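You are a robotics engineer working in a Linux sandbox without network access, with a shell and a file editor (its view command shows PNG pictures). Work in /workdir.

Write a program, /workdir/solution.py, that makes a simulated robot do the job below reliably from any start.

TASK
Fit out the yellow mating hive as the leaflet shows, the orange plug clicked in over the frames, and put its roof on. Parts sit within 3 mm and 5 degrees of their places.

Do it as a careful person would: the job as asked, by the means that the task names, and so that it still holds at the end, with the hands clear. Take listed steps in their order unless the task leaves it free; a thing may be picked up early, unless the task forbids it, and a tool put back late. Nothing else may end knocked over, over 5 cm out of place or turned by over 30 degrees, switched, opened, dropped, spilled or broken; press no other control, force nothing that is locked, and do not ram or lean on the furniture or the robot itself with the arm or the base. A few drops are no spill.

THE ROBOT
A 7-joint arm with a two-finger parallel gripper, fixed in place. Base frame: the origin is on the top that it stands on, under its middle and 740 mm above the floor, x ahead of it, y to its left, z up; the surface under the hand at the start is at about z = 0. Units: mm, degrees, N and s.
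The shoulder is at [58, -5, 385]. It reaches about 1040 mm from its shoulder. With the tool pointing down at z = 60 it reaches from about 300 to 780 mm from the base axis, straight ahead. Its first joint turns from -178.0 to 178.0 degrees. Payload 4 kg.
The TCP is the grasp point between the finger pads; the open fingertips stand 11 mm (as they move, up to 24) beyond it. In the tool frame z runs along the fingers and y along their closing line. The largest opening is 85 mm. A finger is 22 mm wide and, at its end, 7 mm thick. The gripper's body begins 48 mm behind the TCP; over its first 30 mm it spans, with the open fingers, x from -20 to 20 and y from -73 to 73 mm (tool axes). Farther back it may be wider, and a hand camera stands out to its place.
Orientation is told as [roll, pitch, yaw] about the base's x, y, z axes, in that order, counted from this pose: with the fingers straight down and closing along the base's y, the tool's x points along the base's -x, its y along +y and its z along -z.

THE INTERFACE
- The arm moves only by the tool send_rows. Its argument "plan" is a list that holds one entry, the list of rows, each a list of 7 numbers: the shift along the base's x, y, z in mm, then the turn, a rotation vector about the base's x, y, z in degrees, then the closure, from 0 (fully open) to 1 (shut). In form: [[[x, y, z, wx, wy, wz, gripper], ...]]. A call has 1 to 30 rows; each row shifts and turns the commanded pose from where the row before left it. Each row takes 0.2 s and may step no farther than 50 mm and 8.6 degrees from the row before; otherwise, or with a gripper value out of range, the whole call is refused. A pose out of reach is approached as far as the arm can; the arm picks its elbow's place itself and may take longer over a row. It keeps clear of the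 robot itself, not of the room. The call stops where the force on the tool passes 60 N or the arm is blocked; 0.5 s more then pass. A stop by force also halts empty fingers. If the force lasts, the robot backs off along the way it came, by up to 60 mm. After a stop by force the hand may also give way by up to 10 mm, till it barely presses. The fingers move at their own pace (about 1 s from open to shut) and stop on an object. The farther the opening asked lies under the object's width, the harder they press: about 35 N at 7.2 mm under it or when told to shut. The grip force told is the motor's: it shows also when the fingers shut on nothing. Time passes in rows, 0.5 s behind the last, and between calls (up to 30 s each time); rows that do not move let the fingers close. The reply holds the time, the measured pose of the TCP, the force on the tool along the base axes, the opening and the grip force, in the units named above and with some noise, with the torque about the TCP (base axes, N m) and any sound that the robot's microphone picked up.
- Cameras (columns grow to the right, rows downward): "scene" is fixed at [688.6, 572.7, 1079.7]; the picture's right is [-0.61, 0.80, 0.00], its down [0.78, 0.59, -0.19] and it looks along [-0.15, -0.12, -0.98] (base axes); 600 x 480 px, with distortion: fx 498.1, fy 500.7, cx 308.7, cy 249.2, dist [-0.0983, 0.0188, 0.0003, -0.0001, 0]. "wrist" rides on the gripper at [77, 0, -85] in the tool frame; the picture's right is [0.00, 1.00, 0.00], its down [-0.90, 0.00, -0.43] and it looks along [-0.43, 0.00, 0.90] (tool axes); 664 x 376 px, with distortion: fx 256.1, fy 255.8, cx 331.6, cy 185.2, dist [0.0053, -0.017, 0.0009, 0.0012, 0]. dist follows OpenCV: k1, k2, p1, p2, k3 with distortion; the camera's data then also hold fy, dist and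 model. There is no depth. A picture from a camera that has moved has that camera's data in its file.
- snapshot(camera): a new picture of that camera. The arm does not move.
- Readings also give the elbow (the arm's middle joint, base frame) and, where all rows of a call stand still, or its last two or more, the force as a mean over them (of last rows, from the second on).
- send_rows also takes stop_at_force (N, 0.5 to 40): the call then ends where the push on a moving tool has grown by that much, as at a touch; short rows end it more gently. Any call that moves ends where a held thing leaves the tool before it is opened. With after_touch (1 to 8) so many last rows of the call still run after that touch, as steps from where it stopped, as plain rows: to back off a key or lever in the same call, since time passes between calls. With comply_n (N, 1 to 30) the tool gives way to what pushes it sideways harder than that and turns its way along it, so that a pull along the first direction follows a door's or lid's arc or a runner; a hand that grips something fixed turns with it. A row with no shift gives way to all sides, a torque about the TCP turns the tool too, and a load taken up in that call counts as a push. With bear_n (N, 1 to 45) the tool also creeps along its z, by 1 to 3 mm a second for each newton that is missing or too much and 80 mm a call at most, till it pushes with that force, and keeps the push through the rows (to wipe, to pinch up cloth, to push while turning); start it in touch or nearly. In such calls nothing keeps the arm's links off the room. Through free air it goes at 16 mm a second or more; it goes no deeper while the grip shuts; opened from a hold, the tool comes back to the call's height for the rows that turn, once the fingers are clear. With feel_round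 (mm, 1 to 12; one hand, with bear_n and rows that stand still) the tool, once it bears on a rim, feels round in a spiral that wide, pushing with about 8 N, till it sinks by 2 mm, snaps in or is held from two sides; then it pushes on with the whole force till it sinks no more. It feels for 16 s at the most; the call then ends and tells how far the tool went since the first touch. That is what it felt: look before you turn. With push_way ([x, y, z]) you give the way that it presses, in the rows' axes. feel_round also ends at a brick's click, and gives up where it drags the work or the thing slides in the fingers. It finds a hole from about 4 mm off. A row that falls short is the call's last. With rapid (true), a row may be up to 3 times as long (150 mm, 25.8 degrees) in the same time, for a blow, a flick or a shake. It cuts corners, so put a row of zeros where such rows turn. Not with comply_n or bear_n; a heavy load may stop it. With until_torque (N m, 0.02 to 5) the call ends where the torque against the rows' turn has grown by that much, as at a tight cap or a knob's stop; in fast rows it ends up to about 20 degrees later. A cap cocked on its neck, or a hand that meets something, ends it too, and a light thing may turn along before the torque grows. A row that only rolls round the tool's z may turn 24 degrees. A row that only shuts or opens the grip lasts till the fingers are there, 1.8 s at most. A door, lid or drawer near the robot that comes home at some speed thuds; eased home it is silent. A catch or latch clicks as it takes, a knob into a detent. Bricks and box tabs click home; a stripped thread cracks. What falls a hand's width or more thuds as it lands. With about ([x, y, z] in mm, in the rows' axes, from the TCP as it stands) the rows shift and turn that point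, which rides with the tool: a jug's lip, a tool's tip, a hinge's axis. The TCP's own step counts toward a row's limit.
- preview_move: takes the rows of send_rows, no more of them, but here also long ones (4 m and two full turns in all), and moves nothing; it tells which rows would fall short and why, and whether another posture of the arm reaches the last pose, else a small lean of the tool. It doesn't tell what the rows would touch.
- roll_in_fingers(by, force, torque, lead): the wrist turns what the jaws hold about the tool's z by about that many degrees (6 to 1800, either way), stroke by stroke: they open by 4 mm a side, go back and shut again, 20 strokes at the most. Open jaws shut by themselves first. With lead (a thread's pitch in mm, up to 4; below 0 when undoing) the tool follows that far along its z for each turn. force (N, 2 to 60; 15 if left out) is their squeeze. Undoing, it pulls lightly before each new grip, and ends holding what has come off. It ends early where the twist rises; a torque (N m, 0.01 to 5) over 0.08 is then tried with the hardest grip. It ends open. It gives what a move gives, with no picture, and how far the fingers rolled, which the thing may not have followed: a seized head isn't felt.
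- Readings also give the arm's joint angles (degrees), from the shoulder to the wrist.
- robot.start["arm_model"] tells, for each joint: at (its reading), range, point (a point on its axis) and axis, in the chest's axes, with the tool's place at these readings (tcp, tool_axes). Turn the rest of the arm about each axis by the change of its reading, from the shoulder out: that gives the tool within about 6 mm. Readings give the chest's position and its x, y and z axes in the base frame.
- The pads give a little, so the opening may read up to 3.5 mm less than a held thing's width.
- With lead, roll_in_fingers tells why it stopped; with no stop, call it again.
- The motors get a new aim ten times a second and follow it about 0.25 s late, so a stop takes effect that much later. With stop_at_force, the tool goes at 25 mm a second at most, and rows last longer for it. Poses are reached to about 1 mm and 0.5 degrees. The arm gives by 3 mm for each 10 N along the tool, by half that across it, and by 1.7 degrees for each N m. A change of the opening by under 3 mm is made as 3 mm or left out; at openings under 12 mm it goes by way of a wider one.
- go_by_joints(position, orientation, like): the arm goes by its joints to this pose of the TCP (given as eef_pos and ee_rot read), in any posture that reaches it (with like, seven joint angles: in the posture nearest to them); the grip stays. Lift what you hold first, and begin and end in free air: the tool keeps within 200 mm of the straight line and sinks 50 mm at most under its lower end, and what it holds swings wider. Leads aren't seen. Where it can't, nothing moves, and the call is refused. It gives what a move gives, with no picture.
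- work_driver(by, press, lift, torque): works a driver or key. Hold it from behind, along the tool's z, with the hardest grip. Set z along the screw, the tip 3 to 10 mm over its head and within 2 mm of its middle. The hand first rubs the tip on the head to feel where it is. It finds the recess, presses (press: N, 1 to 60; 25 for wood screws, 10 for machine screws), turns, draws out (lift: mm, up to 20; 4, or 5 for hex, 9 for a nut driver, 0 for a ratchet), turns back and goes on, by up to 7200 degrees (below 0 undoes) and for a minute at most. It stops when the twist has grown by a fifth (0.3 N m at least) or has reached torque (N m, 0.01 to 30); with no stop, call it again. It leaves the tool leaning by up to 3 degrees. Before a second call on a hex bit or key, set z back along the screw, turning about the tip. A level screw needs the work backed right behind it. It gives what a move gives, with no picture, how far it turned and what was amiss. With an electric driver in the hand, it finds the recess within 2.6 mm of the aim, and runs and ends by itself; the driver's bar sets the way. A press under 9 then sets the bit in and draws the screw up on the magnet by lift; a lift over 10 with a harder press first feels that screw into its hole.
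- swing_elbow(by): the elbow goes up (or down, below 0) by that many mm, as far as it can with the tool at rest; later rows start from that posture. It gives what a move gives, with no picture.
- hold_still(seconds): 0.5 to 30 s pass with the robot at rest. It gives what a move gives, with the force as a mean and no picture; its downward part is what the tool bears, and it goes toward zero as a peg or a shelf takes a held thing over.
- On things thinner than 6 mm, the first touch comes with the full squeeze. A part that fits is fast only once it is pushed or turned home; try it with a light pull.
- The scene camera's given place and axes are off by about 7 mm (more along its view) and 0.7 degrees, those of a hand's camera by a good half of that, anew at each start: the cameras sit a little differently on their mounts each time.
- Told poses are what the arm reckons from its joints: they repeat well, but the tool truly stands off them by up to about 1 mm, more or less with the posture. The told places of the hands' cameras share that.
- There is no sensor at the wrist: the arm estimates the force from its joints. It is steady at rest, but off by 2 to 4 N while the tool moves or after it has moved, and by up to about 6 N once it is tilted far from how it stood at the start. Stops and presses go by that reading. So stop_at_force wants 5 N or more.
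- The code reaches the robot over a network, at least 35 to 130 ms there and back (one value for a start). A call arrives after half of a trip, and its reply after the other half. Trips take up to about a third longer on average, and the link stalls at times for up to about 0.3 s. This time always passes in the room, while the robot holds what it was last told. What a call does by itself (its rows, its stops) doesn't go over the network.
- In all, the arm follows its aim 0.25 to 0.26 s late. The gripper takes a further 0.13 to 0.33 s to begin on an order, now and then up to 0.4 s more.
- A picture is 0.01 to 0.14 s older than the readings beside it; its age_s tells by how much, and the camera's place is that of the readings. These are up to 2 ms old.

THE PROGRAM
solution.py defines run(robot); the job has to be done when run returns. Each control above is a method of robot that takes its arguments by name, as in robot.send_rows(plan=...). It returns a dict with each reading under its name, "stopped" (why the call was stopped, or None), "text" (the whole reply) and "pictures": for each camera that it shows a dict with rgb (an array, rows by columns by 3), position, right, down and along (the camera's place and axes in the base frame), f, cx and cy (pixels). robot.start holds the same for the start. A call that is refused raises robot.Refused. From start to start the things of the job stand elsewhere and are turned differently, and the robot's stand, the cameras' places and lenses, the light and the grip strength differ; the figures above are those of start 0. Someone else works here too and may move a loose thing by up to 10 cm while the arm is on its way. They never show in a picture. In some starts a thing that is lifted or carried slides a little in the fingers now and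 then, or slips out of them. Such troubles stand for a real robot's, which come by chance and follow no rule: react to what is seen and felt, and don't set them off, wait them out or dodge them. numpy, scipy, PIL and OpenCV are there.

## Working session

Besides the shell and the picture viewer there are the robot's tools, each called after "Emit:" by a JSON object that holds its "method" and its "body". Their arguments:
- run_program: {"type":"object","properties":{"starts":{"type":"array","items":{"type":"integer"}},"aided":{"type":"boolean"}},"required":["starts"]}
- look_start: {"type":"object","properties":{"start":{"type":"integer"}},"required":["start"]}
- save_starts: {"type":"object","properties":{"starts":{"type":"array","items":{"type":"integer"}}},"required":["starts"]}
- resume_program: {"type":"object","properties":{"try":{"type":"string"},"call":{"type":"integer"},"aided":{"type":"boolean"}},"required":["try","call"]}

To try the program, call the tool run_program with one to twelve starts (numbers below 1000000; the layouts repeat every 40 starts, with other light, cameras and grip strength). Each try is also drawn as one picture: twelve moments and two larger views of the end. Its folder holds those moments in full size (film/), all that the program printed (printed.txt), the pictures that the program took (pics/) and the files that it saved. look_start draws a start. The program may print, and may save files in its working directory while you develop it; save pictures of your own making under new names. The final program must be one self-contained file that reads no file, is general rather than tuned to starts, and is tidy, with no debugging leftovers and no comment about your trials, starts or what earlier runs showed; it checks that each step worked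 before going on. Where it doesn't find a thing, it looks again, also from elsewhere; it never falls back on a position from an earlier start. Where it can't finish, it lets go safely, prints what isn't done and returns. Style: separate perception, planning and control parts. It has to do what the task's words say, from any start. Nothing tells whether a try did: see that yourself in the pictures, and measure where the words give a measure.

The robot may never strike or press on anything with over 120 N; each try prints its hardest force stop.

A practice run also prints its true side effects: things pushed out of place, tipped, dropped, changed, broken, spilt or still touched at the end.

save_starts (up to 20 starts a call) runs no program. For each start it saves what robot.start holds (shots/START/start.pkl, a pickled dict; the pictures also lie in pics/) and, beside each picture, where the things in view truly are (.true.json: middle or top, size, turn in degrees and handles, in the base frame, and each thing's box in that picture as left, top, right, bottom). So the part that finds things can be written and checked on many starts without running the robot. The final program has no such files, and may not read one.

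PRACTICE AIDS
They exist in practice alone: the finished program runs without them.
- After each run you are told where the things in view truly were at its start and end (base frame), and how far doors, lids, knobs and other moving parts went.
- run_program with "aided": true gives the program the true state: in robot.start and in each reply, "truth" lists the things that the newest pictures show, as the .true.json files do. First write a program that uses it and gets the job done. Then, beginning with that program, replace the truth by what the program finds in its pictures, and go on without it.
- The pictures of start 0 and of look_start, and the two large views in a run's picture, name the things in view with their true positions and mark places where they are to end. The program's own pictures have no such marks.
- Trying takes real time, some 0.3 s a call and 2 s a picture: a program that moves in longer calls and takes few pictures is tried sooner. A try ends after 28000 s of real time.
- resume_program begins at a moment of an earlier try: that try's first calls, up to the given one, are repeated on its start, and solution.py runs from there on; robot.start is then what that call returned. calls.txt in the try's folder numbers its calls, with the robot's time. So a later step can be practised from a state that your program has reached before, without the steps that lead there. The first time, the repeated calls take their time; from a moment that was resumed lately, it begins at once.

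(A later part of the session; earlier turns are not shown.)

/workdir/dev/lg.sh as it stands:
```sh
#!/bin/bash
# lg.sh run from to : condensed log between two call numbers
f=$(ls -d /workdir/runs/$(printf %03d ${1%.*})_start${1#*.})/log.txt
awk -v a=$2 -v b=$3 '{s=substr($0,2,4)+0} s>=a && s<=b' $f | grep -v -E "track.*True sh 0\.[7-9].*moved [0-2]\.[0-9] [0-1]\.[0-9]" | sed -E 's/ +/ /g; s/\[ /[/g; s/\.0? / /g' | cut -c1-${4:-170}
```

Emit:
{"method": "run_program", "body": {"starts": [99,200,201,202,203,204,205,206,207,209,210,211], "aided": true}}

```text
start 99: the program ran to its end; ended at 716 s after 501 calls; force stops 0; side effects: none; picture: runs/041_start99/film.png
truly, at the start (base frame, mm): yellow mating hive middle [454.0, 451.0, 57.0], turned 11.0 degrees; little comb frame middle [278.0, 445.0, 51.0], turned 179.0 degrees; little comb frame middle [238.0, 445.0, 51.0], turned 179.0 degrees; little comb frame middle [198.0, 446.0, 51.0], turned 179.0 degrees; little comb frame middle [158.0, 447.0, 51.0], turned 179.0 degrees; white queen excluder middle [120.0, 447.0, 55.0], turned 179.0 degrees; red entrance gate middle [59.0, 543.0, 3.0], turned 18.0 degrees; blue bee feeder middle [376.0, 265.0, 45.0], turned 57.0 degrees; plywood crown board middle [846.0, 284.0, 12.0], turned -175.0 degrees; tin hive roof middle [743.0, 477.0, 31.0], turned -180.0 degrees; orange cell plug middle [9.0, 440.0, 14.0], turned 23.0 degrees; slotted frame holder middle [182.0, 446.0, 15.0], turned 179.0 degrees; wooden plug rest middle [180.0, 245.0, 12.0], turned 180.0 degrees
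truly, at the end (base frame, mm): tin hive roof middle [452.0, 467.0, 133.0], turned -169.0 degrees; slotted frame holder middle [182.0, 446.0, 15.0], turned 179.0 degrees
[501  716s] END cpu 111 shots 76

start 200: the program ran to its end; ended at 831 s after 567 calls; force stops 0; side effects: none; picture: runs/041_start200/film.png
truly, at the start (base frame, mm): yellow mating hive middle [563.0, 440.0, 57.0], turned 110.0 degrees; little comb frame middle [376.0, 490.0, 51.0], turned 175.0 degrees; little comb frame middle [336.0, 494.0, 51.0], turned 175.0 degrees; little comb frame middle [296.0, 497.0, 51.0], turned 175.0 degrees; little comb frame middle [256.0, 501.0, 51.0], turned 175.0 degrees; white queen excluder middle [218.0, 504.0, 55.0], turned 175.0 degrees; red entrance gate middle [299.0, 309.0, 3.0], turned 169.0 degrees; blue bee feeder middle [443.0, 224.0, 45.0], turned -127.0 degrees; plywood crown board middle [818.0, 265.0, 12.0], turned 0.0 degrees; tin hive roof middle [893.0, 468.0, 31.0], turned -1.0 degrees; orange cell plug middle [372.0, 339.0, 14.0], turned -80.0 degrees; hive leaflet middle [555.0, 47.0, 133.0], turned -180.0 degrees
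truly, at the end (base frame, mm): yellow mating hive middle [562.0, 440.0, 57.0], turned 110.0 degrees; red entrance gate middle [645.0, 415.0, 52.0], turned 110.0 degrees; tin hive roof middle [547.0, 434.0, 133.0], turned 109.0 degrees; slotted frame holder middle [280.0, 499.0, 15.0], turned 175.0 degrees; hive leaflet middle [555.0, 47.0, 133.0], turned -180.0 degrees; wooden plug rest middle [280.0, 244.0, 12.0], turned -180.0 degrees
[194  304s] TROUBLE it slipped out of the fingers
[197  306s]  > hunt frame 1
[219  353s] TROUBLE it slipped out of the fingers
[222  355s]  > hunt frame 1
[567  831s] END cpu 143 shots 90

start 201: the program ran to its end; ended at 941 s after 687 calls; force stops 0; side effects: none; picture: runs/041_start201/film.png
truly, at the start (base frame, mm): yellow mating hive middle [507.0, 445.0, 57.0], turned -174.0 degrees; little comb frame middle [302.0, 510.0, 51.0], turned -176.0 degrees; little comb frame middle [262.0, 508.0, 51.0], turned -176.0 degrees; little comb frame middle [222.0, 505.0, 51.0], turned -176.0 degrees; little comb frame middle [182.0, 502.0, 51.0], turned -176.0 degrees; white queen excluder middle [144.0, 500.0, 55.0], turned -176.0 degrees; red entrance gate middle [157.0, 303.0, 3.0], turned -120.0 degrees; blue bee feeder middle [332.0, 370.0, 45.0], turned -1.0 degrees; plywood crown board middle [843.0, 312.0, 12.0], turned -178.0 degrees; tin hive roof middle [805.0, 510.0, 31.0], turned -179.0 degrees; orange cell plug middle [560.0, 286.0, 14.0], turned 115.0 degrees; wooden plug rest middle [230.0, 295.0, 12.0], turned 180.0 degrees; slotted frame holder middle [206.0, 504.0, 15.0], turned -176.0 degrees; hive leaflet middle [517.0, 91.0, 133.0], turned 177.0 degrees
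truly, at the end (base frame, mm): yellow mating hive middle [507.0, 445.0, 57.0], turned -174.0 degrees; red entrance gate middle [553.0, 520.0, 52.0], turned -174.0 degrees; tin hive roof middle [509.0, 431.0, 133.0], turned -174.0 degrees; hive leaflet middle [517.0, 91.0, 133.0], turned 177.0 degrees; wooden plug rest middle [230.0, 295.0, 12.0], turned 180.0 degrees; slotted frame holder middle [206.0, 504.0, 15.0], turned -176.0 degrees
[141  166s] TROUBLE the gate does not go in
[214  265s]  > hunt frame 1
[276  374s] TROUBLE it slipped out of the fingers
[279  376s]  > hunt excluder
[505  686s] TROUBLE the crown board could not be gripped
[687  941s] END cpu 169 shots 109

start 202: the program ran to its end; ended at 759 s after 538 calls; force stops 0; side effects: none; picture: runs/041_start202/film.png
truly, at the start (base frame, mm): yellow mating hive middle [492.0, 534.0, 57.0], turned 179.0 degrees; little comb frame middle [290.0, 550.0, 51.0], turned 177.0 degrees; little comb frame middle [250.0, 552.0, 51.0], turned 177.0 degrees; little comb frame middle [210.0, 555.0, 51.0], turned 177.0 degrees; little comb frame middle [170.0, 557.0, 51.0], turned 177.0 degrees; white queen excluder middle [132.0, 559.0, 55.0], turned 177.0 degrees; red entrance gate middle [328.0, 365.0, 3.0], turned -42.0 degrees; blue bee feeder middle [138.0, 350.0, 45.0], turned -178.0 degrees; plywood crown board middle [781.0, 354.0, 12.0], turned -2.0 degrees; tin hive roof middle [813.0, 539.0, 31.0], turned 178.0 degrees; orange cell plug middle [522.0, 368.0, 14.0], turned -35.0 degrees; wooden plug rest middle [230.0, 295.0, 12.0], turned 180.0 degrees; hive leaflet middle [625.0, 117.0, 133.0], turned -180.0 degrees
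truly, at the end (base frame, mm): yellow mating hive middle [492.0, 534.0, 57.0], turned 179.0 degrees; red entrance gate middle [546.0, 603.0, 52.0], turned 179.0 degrees; tin hive roof middle [492.0, 518.0, 133.0], turned 179.0 degrees; slotted frame holder middle [194.0, 556.0, 15.0], turned 177.0 degrees; wooden plug rest middle [230.0, 295.0, 12.0], turned 180.0 degrees
[426  596s] TROUBLE there is no free way
[538  759s] END cpu 126 shots 82

start 203: the program ran to its end; ended at 702 s after 482 calls; force stops 0; side effects: none; picture: runs/041_start203/film.png
truly, at the start (base frame, mm): yellow mating hive middle [557.0, -77.0, 57.0], turned 0.0 degrees; little comb frame middle [542.0, 184.0, 51.0], turned 135.0 degrees; little comb frame middle [514.0, 213.0, 51.0], turned 135.0 degrees; little comb frame middle [486.0, 241.0, 51.0], turned 135.0 degrees; little comb frame middle [458.0, 269.0, 51.0], turned 135.0 degrees; white queen excluder middle [431.0, 296.0, 55.0], turned 135.0 degrees; red entrance gate middle [643.0, 160.0, 3.0], turned -49.0 degrees; blue bee feeder middle [208.0, 316.0, 45.0], turned 92.0 degrees; plywood crown board middle [731.0, -412.0, 12.0], turned -135.0 degrees; tin hive roof middle [859.0, -193.0, 31.0], turned 135.0 degrees; orange cell plug middle [332.0, 178.0, 14.0], turned -77.0 degrees; slotted frame holder middle [475.0, 252.0, 15.0], turned 135.0 degrees
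truly, at the end (base frame, mm): yellow mating hive middle [557.0, -77.0, 57.0], turned 0.0 degrees; tin hive roof middle [557.0, -62.0, 133.0], turned 180.0 degrees; hive leaflet middle [290.0, -234.0, 133.0], turned 138.0 degrees; wooden plug rest middle [301.0, 46.0, 12.0], turned 135.0 degrees; slotted frame holder middle [475.0, 252.0, 15.0], turned 135.0 degrees
[482  702s] END cpu 103 shots 74

start 204: the program ran to its end; ended at 1254 s after 894 calls; force stops 0; side effects: none; picture: runs/041_start204/film.png
truly, at the start (base frame, mm): yellow mating hive middle [484.0, 467.0, 57.0], turned 178.0 degrees; little comb frame middle [271.0, 561.0, 51.0], turned -177.0 degrees; little comb frame middle [231.0, 559.0, 51.0], turned -177.0 degrees; little comb frame middle [191.0, 557.0, 51.0], turned -177.0 degrees; little comb frame middle [151.0, 554.0, 51.0], turned -177.0 degrees; white queen excluder middle [113.0, 552.0, 55.0], turned -177.0 degrees; red entrance gate middle [2.0, 595.0, 3.0], turned -115.0 degrees; blue bee feeder middle [264.0, 419.0, 45.0], turned 58.0 degrees; plywood crown board middle [775.0, 309.0, 12.0], turned -180.0 degrees; tin hive roof middle [798.0, 516.0, 31.0], turned -174.0 degrees; orange cell plug middle [379.0, 305.0, 14.0], turned 7.0 degrees; hive leaflet middle [560.0, 118.0, 133.0], turned -179.0 degrees; wooden plug rest middle [230.0, 295.0, 12.0], turned -180.0 degrees
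truly, at the end (base frame, mm): yellow mating hive middle [484.0, 466.0, 57.0], turned 178.0 degrees; red entrance gate middle [538.0, 534.0, 52.0], turned 178.0 degrees; tin hive roof middle [484.0, 452.0, 133.0], turned 178.0 degrees; hive leaflet middle [560.0, 118.0, 133.0], turned -179.0 degrees; slotted frame holder middle [175.0, 556.0, 15.0], turned -177.0 degrees
[177  218s] TROUBLE the gate does not go in
[200  254s]  > shunt gate
[202  284s]  > free gate
[205  298s] TROUBLE there is no free way
[208  301s]  > free gate
[217  324s] TROUBLE the gate could not be gripped
[220  326s]  > hunt gate
[359  491s] TROUBLE the gate does not go in
[381  526s]  > free gate
[391  550s] TROUBLE the gate could not be gripped
[394  552s]  > hunt gate
[751 1026s] TROUBLE there is no room for the hand at the plug
[894 1254s] END cpu 280 shots 145

start 205: the program ran to its end; ended at 745 s after 521 calls; force stops 0; side effects: none; picture: runs/041_start205/film.png
truly, at the start (base frame, mm): yellow mating hive middle [486.0, 389.0, 57.0], turned -86.0 degrees; little comb frame middle [316.0, 512.0, 51.0], turned -168.0 degrees; little comb frame middle [277.0, 503.0, 51.0], turned -168.0 degrees; little comb frame middle [238.0, 495.0, 51.0], turned -168.0 degrees; little comb frame middle [199.0, 486.0, 51.0], turned -168.0 degrees; white queen excluder middle [162.0, 478.0, 55.0], turned -168.0 degrees; red entrance gate middle [246.0, 317.0, 3.0], turned -82.0 degrees; blue bee feeder middle [17.0, 480.0, 45.0], turned -87.0 degrees; plywood crown board middle [807.0, 287.0, 12.0], turned 163.0 degrees; tin hive roof middle [822.0, 496.0, 31.0], turned 180.0 degrees; orange cell plug middle [345.0, 270.0, 14.0], turned -180.0 degrees; slotted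 frame holder middle [222.0, 491.0, 15.0], turned -168.0 degrees; wooden plug rest middle [230.0, 245.0, 12.0], turned 180.0 degrees
truly, at the end (base frame, mm): yellow mating hive middle [487.0, 389.0, 57.0], turned -86.0 degrees; red entrance gate middle [414.0, 436.0, 52.0], turned -86.0 degrees; tin hive roof middle [501.0, 390.0, 133.0], turned -86.0 degrees; hive leaflet middle [440.0, 71.0, 133.0], turned -176.0 degrees; wooden plug rest middle [230.0, 245.0, 12.0], turned 180.0 degrees; slotted frame holder middle [222.0, 491.0, 15.0], turned -168.0 degrees
[469  659s] TROUBLE it slipped out of the fingers
[472  660s]  > hunt roof
[521  745s] END cpu 125 shots 82

start 206: the program ran to its end; ended at 720 s after 509 calls; force stops 0; side effects: none; picture: runs/041_start206/film.png
truly, at the start (base frame, mm): yellow mating hive middle [480.0, 354.0, 57.0], turned -82.0 degrees; little comb frame middle [259.0, 557.0, 51.0], turned -169.0 degrees; little comb frame middle [219.0, 550.0, 51.0], turned -169.0 degrees; little comb frame middle [180.0, 542.0, 51.0], turned -169.0 degrees; little comb frame middle [141.0, 535.0, 51.0], turned -169.0 degrees; white queen excluder middle [103.0, 528.0, 55.0], turned -169.0 degrees; red entrance gate middle [294.0, 402.0, 3.0], turned 74.0 degrees; blue bee feeder middle [106.0, 354.0, 45.0], turned 86.0 degrees; plywood crown board middle [765.0, 309.0, 12.0], turned -21.0 degrees; tin hive roof middle [831.0, 522.0, 31.0], turned 176.0 degrees; orange cell plug middle [309.0, 260.0, 14.0], turned 107.0 degrees; hive leaflet middle [496.0, 70.0, 133.0], turned -180.0 degrees
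truly, at the end (base frame, mm): yellow mating hive middle [533.0, 313.0, 57.0], turned -81.0 degrees; tin hive roof middle [548.0, 315.0, 133.0], turned -80.0 degrees; hive leaflet middle [496.0, 70.0, 133.0], turned -180.0 degrees; wooden plug rest middle [230.0, 295.0, 12.0], turned 180.0 degrees
[509  720s] END cpu 110 shots 80

start 207: the program ran to its end; ended at 677 s after 466 calls; force stops 0; side effects: none; picture: runs/041_start207/film.png
truly, at the start (base frame, mm): yellow mating hive middle [626.0, -67.0, 57.0], turned -133.0 degrees; little comb frame middle [580.0, 121.0, 51.0], turned 135.0 degrees; little comb frame middle [552.0, 150.0, 51.0], turned 135.0 degrees; little comb frame middle [524.0, 178.0, 51.0], turned 135.0 degrees; little comb frame middle [495.0, 207.0, 51.0], turned 135.0 degrees; white queen excluder middle [469.0, 234.0, 55.0], turned 135.0 degrees; red entrance gate middle [337.0, 377.0, 3.0], turned -141.0 degrees; blue bee feeder middle [347.0, 163.0, 45.0], turned 37.0 degrees; plywood crown board middle [764.0, -375.0, 12.0], turned -33.0 degrees; tin hive roof middle [890.0, -213.0, 31.0], turned 138.0 degrees; orange cell plug middle [259.0, 114.0, 14.0], turned 87.0 degrees; slotted frame holder middle [512.0, 190.0, 15.0], turned 135.0 degrees; wooden plug rest middle [301.0, 46.0, 12.0], turned 135.0 degrees
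truly, at the end (base frame, mm): yellow mating hive middle [627.0, -67.0, 57.0], turned -133.0 degrees; red entrance gate middle [611.0, 18.0, 52.0], turned -133.0 degrees; tin hive roof middle [637.0, -77.0, 133.0], turned -133.0 degrees; hive leaflet middle [299.0, -216.0, 133.0], turned 145.0 degrees; slotted frame holder middle [512.0, 190.0, 15.0], turned 135.0 degrees; wooden plug rest middle [301.0, 46.0, 12.0], turned 135.0 degrees
[466  677s] END cpu 94 shots 72

start 209: the program ran to its end; ended at 665 s after 467 calls; force stops 0; side effects: none; picture: runs/041_start209/film.png
truly, at the start (base frame, mm): yellow mating hive middle [480.0, 353.0, 57.0], turned 0.0 degrees; little comb frame middle [309.0, 540.0, 51.0], turned 178.0 degrees; little comb frame middle [269.0, 541.0, 51.0], turned 178.0 degrees; little comb frame middle [229.0, 543.0, 51.0], turned 178.0 degrees; little comb frame middle [189.0, 544.0, 51.0], turned 178.0 degrees; white queen excluder middle [151.0, 545.0, 55.0], turned 178.0 degrees; red entrance gate middle [-8.0, 488.0, 3.0], turned 19.0 degrees; blue bee feeder middle [496.0, 562.0, 45.0], turned 124.0 degrees; plywood crown board middle [821.0, 240.0, 12.0], turned -90.0 degrees; tin hive roof middle [762.0, 508.0, 31.0], turned 179.0 degrees; orange cell plug middle [204.0, 383.0, 14.0], turned -123.0 degrees; slotted frame holder middle [213.0, 543.0, 15.0], turned 178.0 degrees; wooden plug rest middle [230.0, 295.0, 12.0], turned 180.0 degrees
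truly, at the end (base frame, mm): yellow mating hive middle [479.0, 353.0, 57.0], turned 0.0 degrees; tin hive roof middle [479.0, 368.0, 133.0], turned 179.0 degrees; hive leaflet middle [456.0, 67.0, 133.0], turned 173.0 degrees; wooden plug rest middle [230.0, 295.0, 12.0], turned 180.0 degrees; slotted frame holder middle [213.0, 543.0, 15.0], turned 178.0 degrees
[467  665s] END cpu 99 shots 73

start 210: the program ran to its end; ended at 775 s after 550 calls; force stops 0; side effects: none; picture: runs/041_start210/film.png
truly, at the start (base frame, mm): yellow mating hive middle [424.0, -436.0, 57.0], turned -86.0 degrees; little comb frame middle [551.0, -264.0, 51.0], turned 85.0 degrees; little comb frame middle [555.0, -224.0, 51.0], turned 85.0 degrees; little comb frame middle [559.0, -184.0, 51.0], turned 85.0 degrees; little comb frame middle [563.0, -144.0, 51.0], turned 85.0 degrees; white queen excluder middle [566.0, -107.0, 55.0], turned 85.0 degrees; red entrance gate middle [448.0, 5.0, 3.0], turned -153.0 degrees; blue bee feeder middle [394.0, -182.0, 45.0], turned 157.0 degrees; plywood crown board middle [256.0, -746.0, 12.0], turned -18.0 degrees; tin hive roof middle [541.0, -762.0, 31.0], turned 87.0 degrees; orange cell plug middle [256.0, -376.0, 14.0], turned 177.0 degrees; hive leaflet middle [87.0, -413.0, 133.0], turned 86.0 degrees; wooden plug rest middle [295.0, -180.0, 12.0], turned 90.0 degrees
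truly, at the end (base frame, mm): yellow mating hive middle [425.0, -436.0, 57.0], turned -86.0 degrees; tin hive roof middle [439.0, -437.0, 133.0], turned 93.0 degrees; wooden plug rest middle [295.0, -180.0, 12.0], turned 90.0 degrees; slotted frame holder middle [560.0, -168.0, 15.0], turned 85.0 degrees; hive leaflet middle [87.0, -413.0, 133.0], turned 86.0 degrees
[ 75  118s] TROUBLE the feeder could not be gripped
[494  701s] TROUBLE it slipped out of the fingers
[497  704s]  > hunt roof
[549  775s] END cpu 137 shots 86

start 211: the program ran to its end; ended at 801 s after 530 calls; force stops 0; side effects: none; picture: runs/041_start211/film.png
truly, at the start (base frame, mm): yellow mating hive middle [495.0, 437.0, 57.0], turned 9.0 degrees; little comb frame middle [259.0, 439.0, 51.0], turned 163.0 degrees; little comb frame middle [221.0, 451.0, 51.0], turned 163.0 degrees; little comb frame middle [182.0, 462.0, 51.0], turned 163.0 degrees; little comb frame middle [144.0, 473.0, 51.0], turned 163.0 degrees; white queen excluder middle [108.0, 484.0, 55.0], turned 163.0 degrees; red entrance gate middle [120.0, 572.0, 3.0], turned -91.0 degrees; blue bee feeder middle [300.0, 275.0, 45.0], turned -178.0 degrees; plywood crown board middle [790.0, 237.0, 12.0], turned -2.0 degrees; tin hive roof middle [807.0, 446.0, 31.0], turned -176.0 degrees; orange cell plug middle [417.0, 265.0, 14.0], turned -74.0 degrees; slotted frame holder middle [167.0, 467.0, 15.0], turned 163.0 degrees; wooden plug rest middle [230.0, 245.0, 12.0], turned 180.0 degrees
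truly, at the end (base frame, mm): yellow mating hive middle [494.0, 438.0, 57.0], turned 9.0 degrees; tin hive roof middle [491.0, 452.0, 133.0], turned -171.0 degrees; slotted frame holder middle [162.0, 468.0, 15.0], turned 163.0 degrees; hive leaflet middle [409.0, 59.0, 133.0], turned -171.0 degrees
[ 27   56s]  > hunt frame 4
[257  392s]  > hunt frame 4
[530  801s] END cpu 158 shots 85
```

```bash
cd /workdir/dev; export OMP_NUM_THREADS=1; python chk.py 41 | cut -c1-220; for d in ../runs/041_*; do echo -n "$(grep -c snap $d/log.txt) "; done; echo; ./lg.sh 41.201 60 145 170 | head -60
```

```text
200 10 snap ex:0.3/1 ga:0.6/0 fe:0.9/1 bo:1.4/0 ro:1.3/1 pl:1.6/0 fr3:1.4/0 fr2:0.7/0 fr1:0.9/1 fr0:1.3/0
201 10 snap ex:1.0/0 ga:1.6/0 fe:1.5/0 bo:1.1/1 ro:1.0/0 pl:0.4/0 fr3:0.5/1 fr2:0.9/1 fr1:1.1/0 fr0:1.4/0
202 10 snap ex:1.0/0 ga:0.8/0 fe:1.7/0 bo:0.7/0 ro:1.0/0 pl:0.8/0 fr3:1.4/0 fr2:0.7/0 fr1:0.6/0 fr0:0.9/0
203 10 snap ex:0.3/0 ga:1.0/0 fe:1.0/0 bo:0.0/0 ro:0.0/0 pl:0.5/0 fr3:0.0/0 fr2:1.1/0 fr1:0.3/0 fr0:0.5/0
204 10 snap ex:1.3/0 ga:0.4/0 fe:1.4/1 bo:1.1/0 ro:1.1/0 pl:0.4/0 fr3:0.8/0 fr2:1.0/1 fr1:0.3/0 fr0:1.0/0
205 10 snap ex:0.6/0 ga:0.5/0 fe:1.0/0 bo:0.1/0 ro:1.0/0 pl:1.0/0 fr3:0.9/0 fr2:1.4/0 fr1:1.9/0 fr0:0.7/0
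206 10 snap ex:0.5/0 ga:0.9/0 fe:0.7/1 bo:0.4/0 ro:0.4/1 pl:0.1/0 fr3:0.6/0 fr2:1.1/1 fr1:0.6/0 fr0:0.5/1
207 10 snap ex:0.5/0 ga:0.8/0 fe:0.8/1 bo:1.2/0 ro:1.0/0 pl:0.7/0 fr3:0.9/0 fr2:1.2/0 fr1:0.6/0 fr0:0.8/0
209 10 snap ex:2.0/0 ga:1.0/0 fe:1.0/0 bo:0.0/0 ro:0.0/1 pl:0.5/0 fr3:1.0/0 fr2:1.1/0 fr1:1.0/0 fr0:1.1/0
210 10 snap ex:0.5/0 ga:1.1/0 fe:1.3/0 bo:1.0/0 ro:2.3/1 pl:0.4/0 fr3:1.1/1 fr2:0.7/0 fr1:0.9/0 fr0:1.7/0
211 10 snap ex:1.7/0 ga:0.5/0 fe:0.3/0 bo:1.0/0 ro:1.0/0 pl:1.0/0 fr3:0.6/0 fr2:1.7/1 fr1:0.5/0 fr0:0.5/0
99 10 snap ex:0.9/0 ga:0.5/0 fe:0.5/0 bo:0.3/0 ro:0.9/0 pl:1.0/0 fr3:0.8/0 fr2:1.6/0 fr1:0.6/0 fr0:0.9/0
1 1 1 1 1 1 1 1 1 1 1 1 
[64 97s] gauge gate True pick 0 sh 0.87 dpart [0 -0.1 0.4 -0.1 0 -0 ] in hive [-51.6 -74.1 58.6 5.9 -0 0.2] TRUE[-1 2.9 -0.8] 
[69 102s] ! send_rows {'stop_at_force': 7} stopped in row 5: touch [] F [-0.2, -3.3, 1.0] z 138.4
[71 104s] gauge gate True pick 0 sh 0.85 dpart [-0 -0 -0.1 -0 0 -0 ] in hive [-52.7 -72.6 55.8 6.8 0 -0.2] TRUE[-0.7 3.2 -0.9] 
[74 106s] gauge gate True pick 0 sh 0.86 dpart [-0 0.3 -0.3 0.2 0 0 ] in hive [-53.2 -73.1 68.2 6.5 0.3 -0.2] TRUE[-0.8 3.7 -0.2] 
[80 111s] gauge gate True pick 0 sh 0.88 dpart [0 -0.4 -0.2 -0.3 0 -0 ] in hive [-50.7 -75 58.7 6.2 -0.2 0.2] TRUE[-0.5 3 -0.1] 
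[85 116s] ! send_rows {'stop_at_force': 7} stopped in row 6: touch [] F [0.4, -2.4, 3.1] z 138.9
[87 118s] gauge gate True pick 0 sh 0.88 dpart [-0.2 0.2 -0.8 0.1 0 0.1] in hive [-52.2 -73 54.5 6.8 -0 -0.2] TRUE[-1 3.5 0.8] 
[90 120s] gauge gate True pick 0 sh 0.88 dpart [0.1 -0.2 0.1 -0.1 0 -0.1] in hive [-51.9 -73.3 66.4 6.8 0 -0.3] TRUE[-0.5 3.5 0.6] 
[96 125s] gauge gate True pick 0 sh 0.87 dpart [0 -0.1 0.6 -0 0 -0 ] in hive [-51.5 -74.3 59.5 6.3 -0 0.1] TRUE[-0.9 3.4 -0.5] 
[101 129s] ! send_rows {'stop_at_force': 7} stopped in row 6: touch [] F [1.8, -2.4, 1.4] z 138.9
[103 132s] gauge gate True pick 0 sh 0.86 dpart [-0 -0.1 0.1 -0 0 -0 ] in hive [-51.3 -72.5 55 6.6 -0.1 0.2] TRUE[-0.1 3.3 -0.1] 
[106 134s] gauge gate True pick 0 sh 0.82 dpart [0 0.1 -0.2 0.1 -0 0 ] in hive [-51.8 -72.1 66.8 6.7 -0.1 0.2] TRUE[-1 2.7 0.2] 
[112 139s] gauge gate True pick 0 sh 0.88 dpart [-0 0.1 -0.1 0 0 0.1] in hive [-51.4 -73.7 58.7 6.7 -0.1 0.3] TRUE[-0.3 2.9 0.2] 
[117 144s] ! send_rows {'stop_at_force': 7} stopped in row 6: touch [] F [-0.2, -1.8, 1.8] z 139.1
[119 146s] gauge gate True pick 0 sh 0.86 dpart [-0.1 -0 -0.8 -0 -0 -0 ] in hive [-52 -73.3 53.9 6.2 -0.4 -0.3] TRUE[-0.8 3.6 0.9] 
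[122 149s] gauge gate True pick 0 sh 0.89 dpart [0.1 -0.1 -0.2 -0 0 0 ] in hive [-50.6 -73.2 65.7 6.2 -0.4 -0.2] TRUE[-0.6 3 1.1] 
[128 154s] gauge gate True pick 0 sh 0.87 dpart [0.1 0.9 0.1 0.6 0 -0 ] in hive [-52.2 -73.3 59.2 7 0.4 -0.3] TRUE[-0.5 3.9 0.7] 
[133 158s] ! send_rows {'stop_at_force': 7} stopped in row 5: touch [] F [0.2, -3.0, 2.0] z 138.8
[135 160s] gauge gate True pick 0 sh 0.86 dpart [-0.3 -0.7 -0.9 -0.5 -0 -0.1] in hive [-51.6 -72.5 52.5 6.4 -0.2 0.2] TRUE[-0.6 3.3 2.2] 
[138 163s] gauge gate True pick 0 sh 0.84 dpart [0.2 -0.3 -0.1 -0.2 0 -0 ] in hive [-50.7 -72.2 64.5 6.2 -0.2 0.2] TRUE[-0.7 2.8 2.4] 
[141 166s] TROUBLE the gate does not go in
[142 170s] > lay_down 
```

```bash
cd /workdir/dev; ./lg.sh 41.201 0 64 200 | grep -v "find.* S "; ./lg.sh 41.201 142 215 200 | head -40
```

```text
[0 0s] == survey cpu 1
[5 18s] sight_hive 0.97 
[9 25s] sight_hive 0.96 
[12 30s] sight_hive 0.93 
[12 30s] calibrate True[0.23, -4.76, -10.22, 0.2, 0.05, 0.44] [-1.77, 0.91, -0.92, -0.19, -0.07, -0.03] 
[12 30s] track leaflet S True sh 0.96 n 244 moved 8.5 0.2 TRUE[-1.4 -21.9 1.1] 
[12 30s] track gate S True sh 0.83 n 48 moved 7.6 0.4 TRUE[1.2 0.7 -0.7] 
[14 33s] == gate cpu 18
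[16 34s] > inspect gate
[20 40s] find gate W sh 0.90 n 187 [157 302.9 3.6] 
[20 40s] track plug rest W True sh 0.88 n 151 moved 6.4 0.1 TRUE[0.6 -1.2 -0.4] 
[20 40s] plan gate cost 8.2 w50 gc1.9 tw0 open 68/62 way [0 0 1.] tilt 41->28 entry 80 
[20 40s] > pinch gate
[23 48s] swing [-0.6 -0.1 -0.6 0 0.1 -0 0.1]
[33 63s] set_opening width 50.1 F [1.5, -0.3, 2.0] 
[34 65s] > insert gate
[42 76s] gauge gate True pick 0 sh 0.87 dpart [-0.2 -0.2 -0.6 -0.1 0 -0 ] in hive [-52.2 -82.6 123.7 6.2 -0.1 -0.5] TRUE[-0.7 -0.9 -0.4] 
[48 83s] gauge gate True pick 3 sh 0.85 dpart [-0.1 7.1 1 5.2 -0 0 ] in hive [-52.6 -67.5 60.7 11.6 0 0.3] TRUE[-1 3 -1.1] 
[53 88s] ! send_rows {'stop_at_force': 7} stopped in row 4: touch [] F [0.8, -3.5, 1.1] z 139.0
[55 90s] gauge gate True pick 0 sh 0.88 dpart [0 -0.2 -0.1 -0.2 0 -0.1] in hive [-51.9 -73.8 55.6 6.3 0.2 -0.1] TRUE[-0.7 3.3 -0.6] 
[58 92s] gauge gate True pick 0 sh 0.86 dpart [-0 0.3 -0.3 0.2 0 -0 ] in hive [-51.9 -73.1 66.8 6.5 0.1 -0.1] TRUE[-0.5 3.8 -0 ] 
[64 97s] gauge gate True pick 0 sh 0.87 dpart [0 -0.1 0.4 -0.1 0 -0 ] in hive [-51.6 -74.1 58.6 5.9 -0 0.2] TRUE[-1 2.9 -0.8] 
[142 170s] > lay_down 
[147 178s] gauge gate True pick 0 sh 0.86 dpart [0.2 -1.7 -0.1 -0.9 0 0.1] in hive [331.3 116.8 29.1 68.7 35.4 46.7] TRUE[-2.3 1.5 -2.8] 
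[152 183s] ! send_rows {'stop_at_force': 6} stopped in row 6: touch [] F [1.3, 0.6, 0.3] z 28.6
[157 191s] > inspect gate
[161 196s] find gate W sh 0.96 n 165 [154.1 304.2 3.8] 
[161 196s] > inspect hive
[165 202s] find hive W sh 0.86 n 567 [507.2 445.6 56.4] 
[165 202s] plan gate cost 11.2 w50 gc1.9 tw0 open 68/62 way [0 0 1.] tilt 41->28 entry 80 
[165 202s] > pinch gate
[178 220s] set_opening width 50.1 F [-0.4, -1.4, 0.8] 
[179 222s] > insert gate
[187 233s] gauge gate True pick 0 sh 0.90 dpart [-0.3 -5.5 -0.7 -4.4 0.1 0 ] in hive [-52.4 -87.5 124 2.1 0.1 0.1] TRUE[-0.1 -0.7 -0.1] 
[192 237s] gauge gate True pick 0 sh 0.85 dpart [-0 -0 -0.4 -0.1 -0.5 -0.2] in hive [-51.5 -82.6 124.6 6.5 -0.2 -0.3] TRUE[-0.2 -0.7 0.4] 
[198 245s] gauge gate True pick 0 sh 0.78 dpart [0.2 0 -0.7 -0.1 -0.1 -0 ] in hive [-52 -74.8 57.9 5.8 -0 -0 ] TRUE[-1.1 0.1 0.4] (1.8s)
[205 253s] gauge gate True pick 0 sh 0.73 dpart [0 -0.3 -0.1 -0.2 -0.1 0.1] in hive [-52 -73.9 44 6.2 -0.3 -0.1] TRUE[-0.9 -0 1 ] (1.8s)
[207 258s] > verify gate
[209 259s] == feeder cpu 48
[211 260s] > inspect feeder
[214 265s] find feeder W sh 0.96 n 136 [332.1 370.3 45.4] 
[214 265s] track hive W True sh 0.62 n 472 moved 0.6 0.1 TRUE[-0.4 -0.9 0.1] 
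[214 265s] track frame 1 W False sh 0.28 n 67 moved 0 0 local [-60 0 94 0 0 0.] TRUE[-4.7 0.6 0 ] 
[214 265s] > doubt frame 1
[214 265s] > hunt frame 1
[214 265s] > examine 
```

```bash
cd /workdir/dev; ./lg.sh 41.204 14 125 190 | grep -v "find.* S " | head -36;  echo ...; ./lg.sh 41.204 170 230 150 | grep -v "track\|None" | head -40
```

```text
[15 31s] > inspect gate
[18 37s] find gate W sh 0.94 n 194 [0.7 596.2 3.8] 
[18 37s] plan gate None 
[18 37s] stage gate cost 12.2 w50 gc1.6 tw0 open 68/62 way [0 0 1.] tilt 16->16 entry 30 (3.6s)
[18 37s] > pinch gate
[30 60s] set_opening width 50 F [-2.8, -0.7, -0.9] 
[31 63s] > lay_down 
[36 71s] gauge gate True pick 0 sh 0.94 dpart [0 -0.2 -0.1 0.3 0.1 -0.2] in hive [402 132.9 32.8 67.5 40.8 52.4] TRUE[-0.1 -0 0.5] 
[45 82s] > inspect gate
[48 85s] find gate W sh 0.94 n 160 [40.4 357 3.5] 
[48 85s] plan gate cost 8.3 w50 gc1.9 tw0 open 68/62 way [0 0 1.] tilt 41->28 entry 80 
[48 85s] > pinch gate
[52 91s] swing [0.5 -0.5 1.2 0.1 -0.5 -0.7 0.7]
[64 109s] set_opening width 50 F [-2.2, -0.4, -0.3] 
[65 111s] > insert gate
[73 122s] gauge gate True pick 0 sh 0.92 dpart [0.1 4 0.1 3.6 0 -0.4] in hive [-51.2 -77.7 126.1 10 0.1 -0.2] TRUE[0.8 1.1 -0.8] 
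[78 126s] gauge gate True pick 0 sh 0.91 dpart [0 0 0.4 0 -0 -0.1] in hive [-51.6 -83.4 124.5 6.3 -0.1 -0.1] TRUE[-0 1 -0.5] 
[84 133s] gauge gate True pick 0 sh 0.92 dpart [-0 0 0.2 0 -0 0 ] in hive [-51.9 -74.2 59.4 6.3 -0.2 0.2] TRUE[0.4 0.8 -0.3] 
[89 137s] ! send_rows {'stop_at_force': 7} stopped in row 5: touch [] F [-1.1, -2.4, -2.0] z 136.2
[91 140s] gauge gate True pick 0 sh 0.93 dpart [0 0.2 0 0.1 -0 0 ] in hive [-52.1 -71.8 53.6 6.9 -0.1 -0.1] TRUE[-0.4 1.1 -0.6] 
[94 142s] gauge gate True pick 0 sh 0.94 dpart [0 -0.3 -0.2 -0.2 -0 -0 ] in hive [-50.9 -72 66.1 6.7 -0.1 -0.2] TRUE[0.2 1.8 -1 ] 
[100 148s] gauge gate True pick 0 sh 0.92 dpart [-0 0.1 0.3 0.1 -0 0 ] in hive [-51.3 -73.3 58.9 6.7 -0.1 0.3] TRUE[0.5 1.6 -0.8] 
[105 152s] ! send_rows {'stop_at_force': 7} stopped in row 5: touch [] F [-2.5, -1.7, -1.0] z 138.6
[107 154s] gauge gate True pick 0 sh 0.92 dpart [0 -0 -0 -0 -0 0.] in hive [-52.4 -74 55.5 6.3 0.3 -0.2] TRUE[-0 1.4 -0.7] 
[110 157s] gauge gate True pick 0 sh 0.94 dpart [0 -0.1 0.1 -0.1 -0 0 ] in hive [-51.9 -73.5 67.3 6.1 0.3 -0.2] TRUE[0.6 0.9 -0.5] 
[116 162s] gauge gate True pick 0 sh 0.93 dpart [0 0.2 0.1 0.1 -0 0 ] in hive [-52 -73.8 59.8 6.8 0.3 -0.2] TRUE[-0.3 1.3 -1.5] 
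[121 166s] ! send_rows {'stop_at_force': 7} stopped in row 5: touch [] F [-1.5, -1.4, -2.5] z 137.8
[123 169s] gauge gate True pick 0 sh 0.92 dpart [0 -0 0.2 -0 -0 0 ] in hive [-51.2 -73.5 55.9 6.4 0.1 0.3] TRUE[0.4 1.7 -1 ] 
...
[171 212s] gauge gate True pick 0 sh 0.93 dpart [0 0.2 -0.2 0.2 -0 0 ] in hive [-51.9 -71.8 53.9 6.8 0 0.1] TRUE[0.4 1 -1 ] 
[174 215s] gauge gate True pick 0 sh 0.93 dpart [-0 0.3 -0.1 0.2 0 0 ] in hive [-52.1 -72 66 7 -0 0 ] TRUE[0.6 2 -0.9] 
[177 218s] TROUBLE the gate does not go in
[178 222s] > lay_down 
[183 230s] gauge gate True pick 0 sh 0.90 dpart [0.1 1.4 0.1 1.1 0 -0 ] in hive [402.3 133.9 32.5 68.9 41.5 52 ] TRUE[-0.1 0.7 -3.6] 
[188 235s] ! send_rows {'stop_at_force': 6} stopped in row 6: touch [] F [-0.1, 0.3, 2.4] z 29.1
[193 243s] > inspect gate
[196 247s] find gate W sh 0.65 n 177 [40.7 355.9 9.9] 
[196 247s] > inspect hive
[200 254s] find hive W sh 0.88 n 570 [483.7 467.6 56.5] 
[200 254s] > shunt gate
[202 284s] > free gate
[202 284s] clear_away gate cost 7 w26 gc2.5 tw0 open 44/38 way [0 0 1.] tilt 55->35 entry 30 (3.5s)
[202 284s] > pinch gate
[205 298s] TROUBLE there is no free way
[208 301s] > free gate
[208 301s] clear_away gate cost 9.2 w26 gc2.1 tw0 open 44/38 way [0 0 1.] tilt 40->50 entry 30 SWING (4.0s)
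[208 301s] > pinch gate
[216 320s] ! send_rows {'stop_at_force': 8} stopped in row 8: touch [] F [0.0, -0.3, 2.4] z 41.5
[217 324s] TROUBLE the gate could not be gripped
[220 326s] > hunt gate
[220 326s] > examine 
```

```bash
cd /workdir/dev; export OMP_NUM_THREADS=1; for s in 204 201; do grep -E "track hive|gauge gate" ../runs/041_start$s/log.txt | sed -E 's/ +/ /g' | awk '{c=substr($0,2,4)+0; if (substr($0,2,1)==" ") c=substr($0,3,3)+0; if (c>=40 && c<=112) print}' | sed -E 's/dpart \[[^]]*\]//' | cut -c1-140 | head -14; done; python rv.py 41.204 4 3 gate 60 84a 91a 107a 41.201:55a 41.201:64a 41.201:205a
```

```text
[ 73 122s] gauge gate True pick 0 sh 0.92  in hive [-51.2 -77.7 126.1 10. 0.1 -0.2] TRUE[ 0.8 1.1 -0.8] 
[ 73 122s] track hive W True sh 0.83 n 266.0 moved 1.3 0.2 TRUE[ 1.2 -1. -0.3] 
[ 78 126s] gauge gate True pick 0 sh 0.91  in hive [-51.6 -83.4 124.5 6.3 -0.1 -0.1] TRUE[-0. 1. -0.5] 
[ 78 126s] track hive W True sh 0.82 n 199.0 moved 0.2 0.2 TRUE[ 1.2 -1.2 -0.1] 
[ 84 133s] gauge gate True pick 0 sh 0.92  in hive [-51.9 -74.2 59.4 6.3 -0.2 0.2] TRUE[ 0.4 0.8 -0.3] 
[ 84 133s] track hive W True sh 0.85 n 329.0 moved 0.7 0.1 TRUE[ 0.6 -1. -0.5] 
[ 91 140s] gauge gate True pick 0 sh 0.93  in hive [-52.1 -71.8 53.6 6.9 -0.1 -0.1] TRUE[-0.4 1.1 -0.6] 
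[ 91 140s] track hive W True sh 0.90 n 371.0 moved 0.6 0.1 TRUE[ 0.1 -1.2 -0.5] 
[ 94 142s] gauge gate True pick 0 sh 0.94  in hive [-50.9 -72. 66.1 6.7 -0.1 -0.2] TRUE[ 0.2 1.8 -1. ] 
[ 94 142s] track hive W True sh 0.79 n 365.0 moved 0.7 0.1 TRUE[ 0.7 -1. -0.4] 
[100 148s] gauge gate True pick 0 sh 0.92  in hive [-51.3 -73.3 58.9 6.7 -0.1 0.3] TRUE[ 0.5 1.6 -0.8] 
[100 148s] track hive W True sh 0.81 n 349.0 moved 0.6 0.1 TRUE[ 0.1 -0.9 -0.5] 
[107 154s] gauge gate True pick 0 sh 0.92  in hive [-52.4 -74. 55.5 6.3 0.3 -0.2] TRUE[-0. 1.4 -0.7] 
[107 154s] track hive W True sh 0.82 n 362.0 moved 0.1 0.0 TRUE[ 0.2 -0.9 -0.6] 
[ 42 76s] gauge gate True pick 0 sh 0.87  in hive [-52.2 -82.6 123.7 6.2 -0.1 -0.5] TRUE[-0.7 -0.9 -0.4] 
[ 42 76s] track hive W True sh 0.85 n 243.0 moved 0.4 0.2 TRUE[-0.3 -0.5 -0.2] 
[ 48 83s] gauge gate True pick 3 sh 0.85  in hive [-52.6 -67.5 60.7 11.6 0. 0.3] TRUE[-1. 3. -1.1] 
[ 48 83s] track hive W True sh 0.82 n 417.0 moved 0.6 0.2 TRUE[-0.9 -0.4 -0.4] 
[ 55 90s] gauge gate True pick 0 sh 0.88  in hive [-51.9 -73.8 55.6 6.3 0.2 -0.1] TRUE[-0.7 3.3 -0.6] 
[ 55 90s] track hive W True sh 0.89 n 342.0 moved 0.2 0.1 TRUE[-0.8 -0.6 -0.6] 
[ 58 92s] gauge gate True pick 0 sh 0.86  in hive [-51.9 -73.1 66.8 6.5 0.1 -0.1] TRUE[-0.5 3.8 -0. ] 
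[ 58 92s] track hive W True sh 0.84 n 281.0 moved 0.1 0.1 TRUE[-0.8 -0.6 -0.5] 
[ 64 97s] gauge gate True pick 0 sh 0.87  in hive [-51.6 -74.1 58.6 5.9 -0. 0.2] TRUE[-1. 2.9 -0.8] 
[ 64 97s] track hive W True sh 0.91 n 312.0 moved 0.4 0.1 TRUE[-1.1 -0.3 -0.5] 
[ 71 104s] gauge gate True pick 0 sh 0.85  in hive [-52.7 -72.6 55.8 6.8 0. -0.2] TRUE[-0.7 3.2 -0.9] 
[ 71 104s] track hive W True sh 0.93 n 315.0 moved 0.4 0.1 TRUE[-0.8 -0.5 -0.4] 
[ 74 106s] gauge gate True pick 0 sh 0.86  in hive [-53.2 -73.1 68.2 6.5 0.3 -0.2] TRUE[-0.8 3.7 -0.2] 
[ 74 106s] track hive W True sh 0.90 n 327.0 moved 0.5 0.2 TRUE[-1.1 -0.5 -0.7] 
```

```bash
cd /workdir/dev; ls; wc -l p*.py; grep -n "bearing\|dodge" p*.py
```

```text
bak24
bak26
bak31
bak34
build.sh
cases
chk.py
core.py
core_old.py
dims.py
drops.py
dry.py
e1.py
e2.py
e3.py
e4.py
e5.py
e6.py
e7.py
e8.py
ed.py
final_v1.py
g1.py
g2.py
g3.py
g4.py
g5.py
gen.py
hive1.pkl
hook.py
hsum.py
kin0.py
kin_test.py
kinds.py
lg.sh
lint.py
m1.py
m2.py
m3.py
m4.py
meas.py
mk.py
mont.py
moved.py
old1
p1_geometry.py
p2_models.py
p3_vision.py
p4_kit.py
p5_planning.py
p6_control.py
p7_job.py
par.sh
paths.py
phys.py
pm.py
r1.py
rec.py
recall.sh
recsum.py
rv.py
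s1.pkl
sceneerr.pkl
show.py
slides.py
slips.py
t1.py
t10.py
t11.py
t12.py
t13.py
t14.py
t15.py
t16.py
t17.py
t18.py
t19.py
t2.py
t20.py
t21.py
t22.py
t23.py
t24.py
t25.py
t26.py
t27.py
t28.py
t29.py
t3.py
t30.py
t31.py
t32.py
t33.py
t34.py
t35.py
t36.py
t37.py
t38.py
t39.py
t4.py
t40.py
t41.py
t42.py
t43.py
t44.py
t45.py
t46.py
t47.py
t48.py
t49.py
t5.py
t6.py
t7.py
t8.py
t9.py
tr2
trace.py
traces
tv.py
u1.py
u2.py
u3.py
u4.py
u5.py
w1.py
w2.py
w3.py
w4.py
w5.py
w6.py
xlib.py
   124 p1_geometry.py
   294 p2_models.py
   510 p3_vision.py
   447 p4_kit.py
   671 p5_planning.py
   144 p6_control.py
   593 p7_job.py
    15 paths.py
    66 phys.py
    11 pm.py
  2875 total
p5_planning.py:170:            radius, bearing, height = start + way * part
p5_planning.py:172:            pose[:3, 3] = self.arm.shoulder + carry(turn(z=bearing), (radius, 0, 0)) + self.arm.hand * pose[:3, 2]
p5_planning.py:330:# The shut fingertips go from one tool pose to another, bearing on a thing or pushing it.
p5_planning.py:331:Stroke = collections.namedtuple("Stroke", "start end bearing cost", defaults=[20.0])
p5_planning.py:547:        for bearing in axes + list(range(0, 360, 15)):
p5_planning.py:548:            moves = [carry(turn(z=bearing), (length, 0, 0)) for length in range(10, 301, 10)]
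p5_planning.py:556:        """Places for the fingertips, as (point, bearing): behind a thing to push it, or bearing on it to draw it."""
p5_planning.py:578:            for (point, bearing), limit in itertools.product(self.contacts(thing, unit(move)), (longest, 35)):
p5_planning.py:579:                stroke = unit(move) * (min(np.linalg.norm(move), limit) + 10 * (not bearing))
p5_planning.py:580:                for start in self.pokes(point, pose, everything, 5 * bearing)[:12]:
p5_planning.py:582:                    if all(hand_clearance(raised(step, 5 * bearing), 0, bodies) > 1 and self.arm.slack(step) > 0
p5_planning.py:584:                        return Stroke(start, end, bearing)
p5_planning.py:607:        for distance, bearing, yaw in itertools.product((20, 38), range(0, 360, 45), (0, -12, 12, -23, 23)):
p5_planning.py:609:            goal[:3, 3] += carry(turn(z=bearing), (distance, 0, 0))
p7_job.py:386:        tool, bearing = functools.partial(self.holding, fitting), base.pose[:3, 1] * 1.5 * (thing is kit.gate)
p7_job.py:389:        for dodge in (0, 1.6, -1.6, 3.2, -3.2, 0):
p7_job.py:393:                if not control.feel([tool(place.low - 4, bearing), tool(min(place.low - 4, 25), bearing)], 3,
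p7_job.py:395:                    control.feel([tool(-1.5, bearing)], 1.5, stop_at_force=7)
p7_job.py:406:            height, aside = max((control.pose - tool())[2, 3], place.low), dodge * base.pose[:3, 1]
p7_job.py:471:        if stroke.bearing:
```

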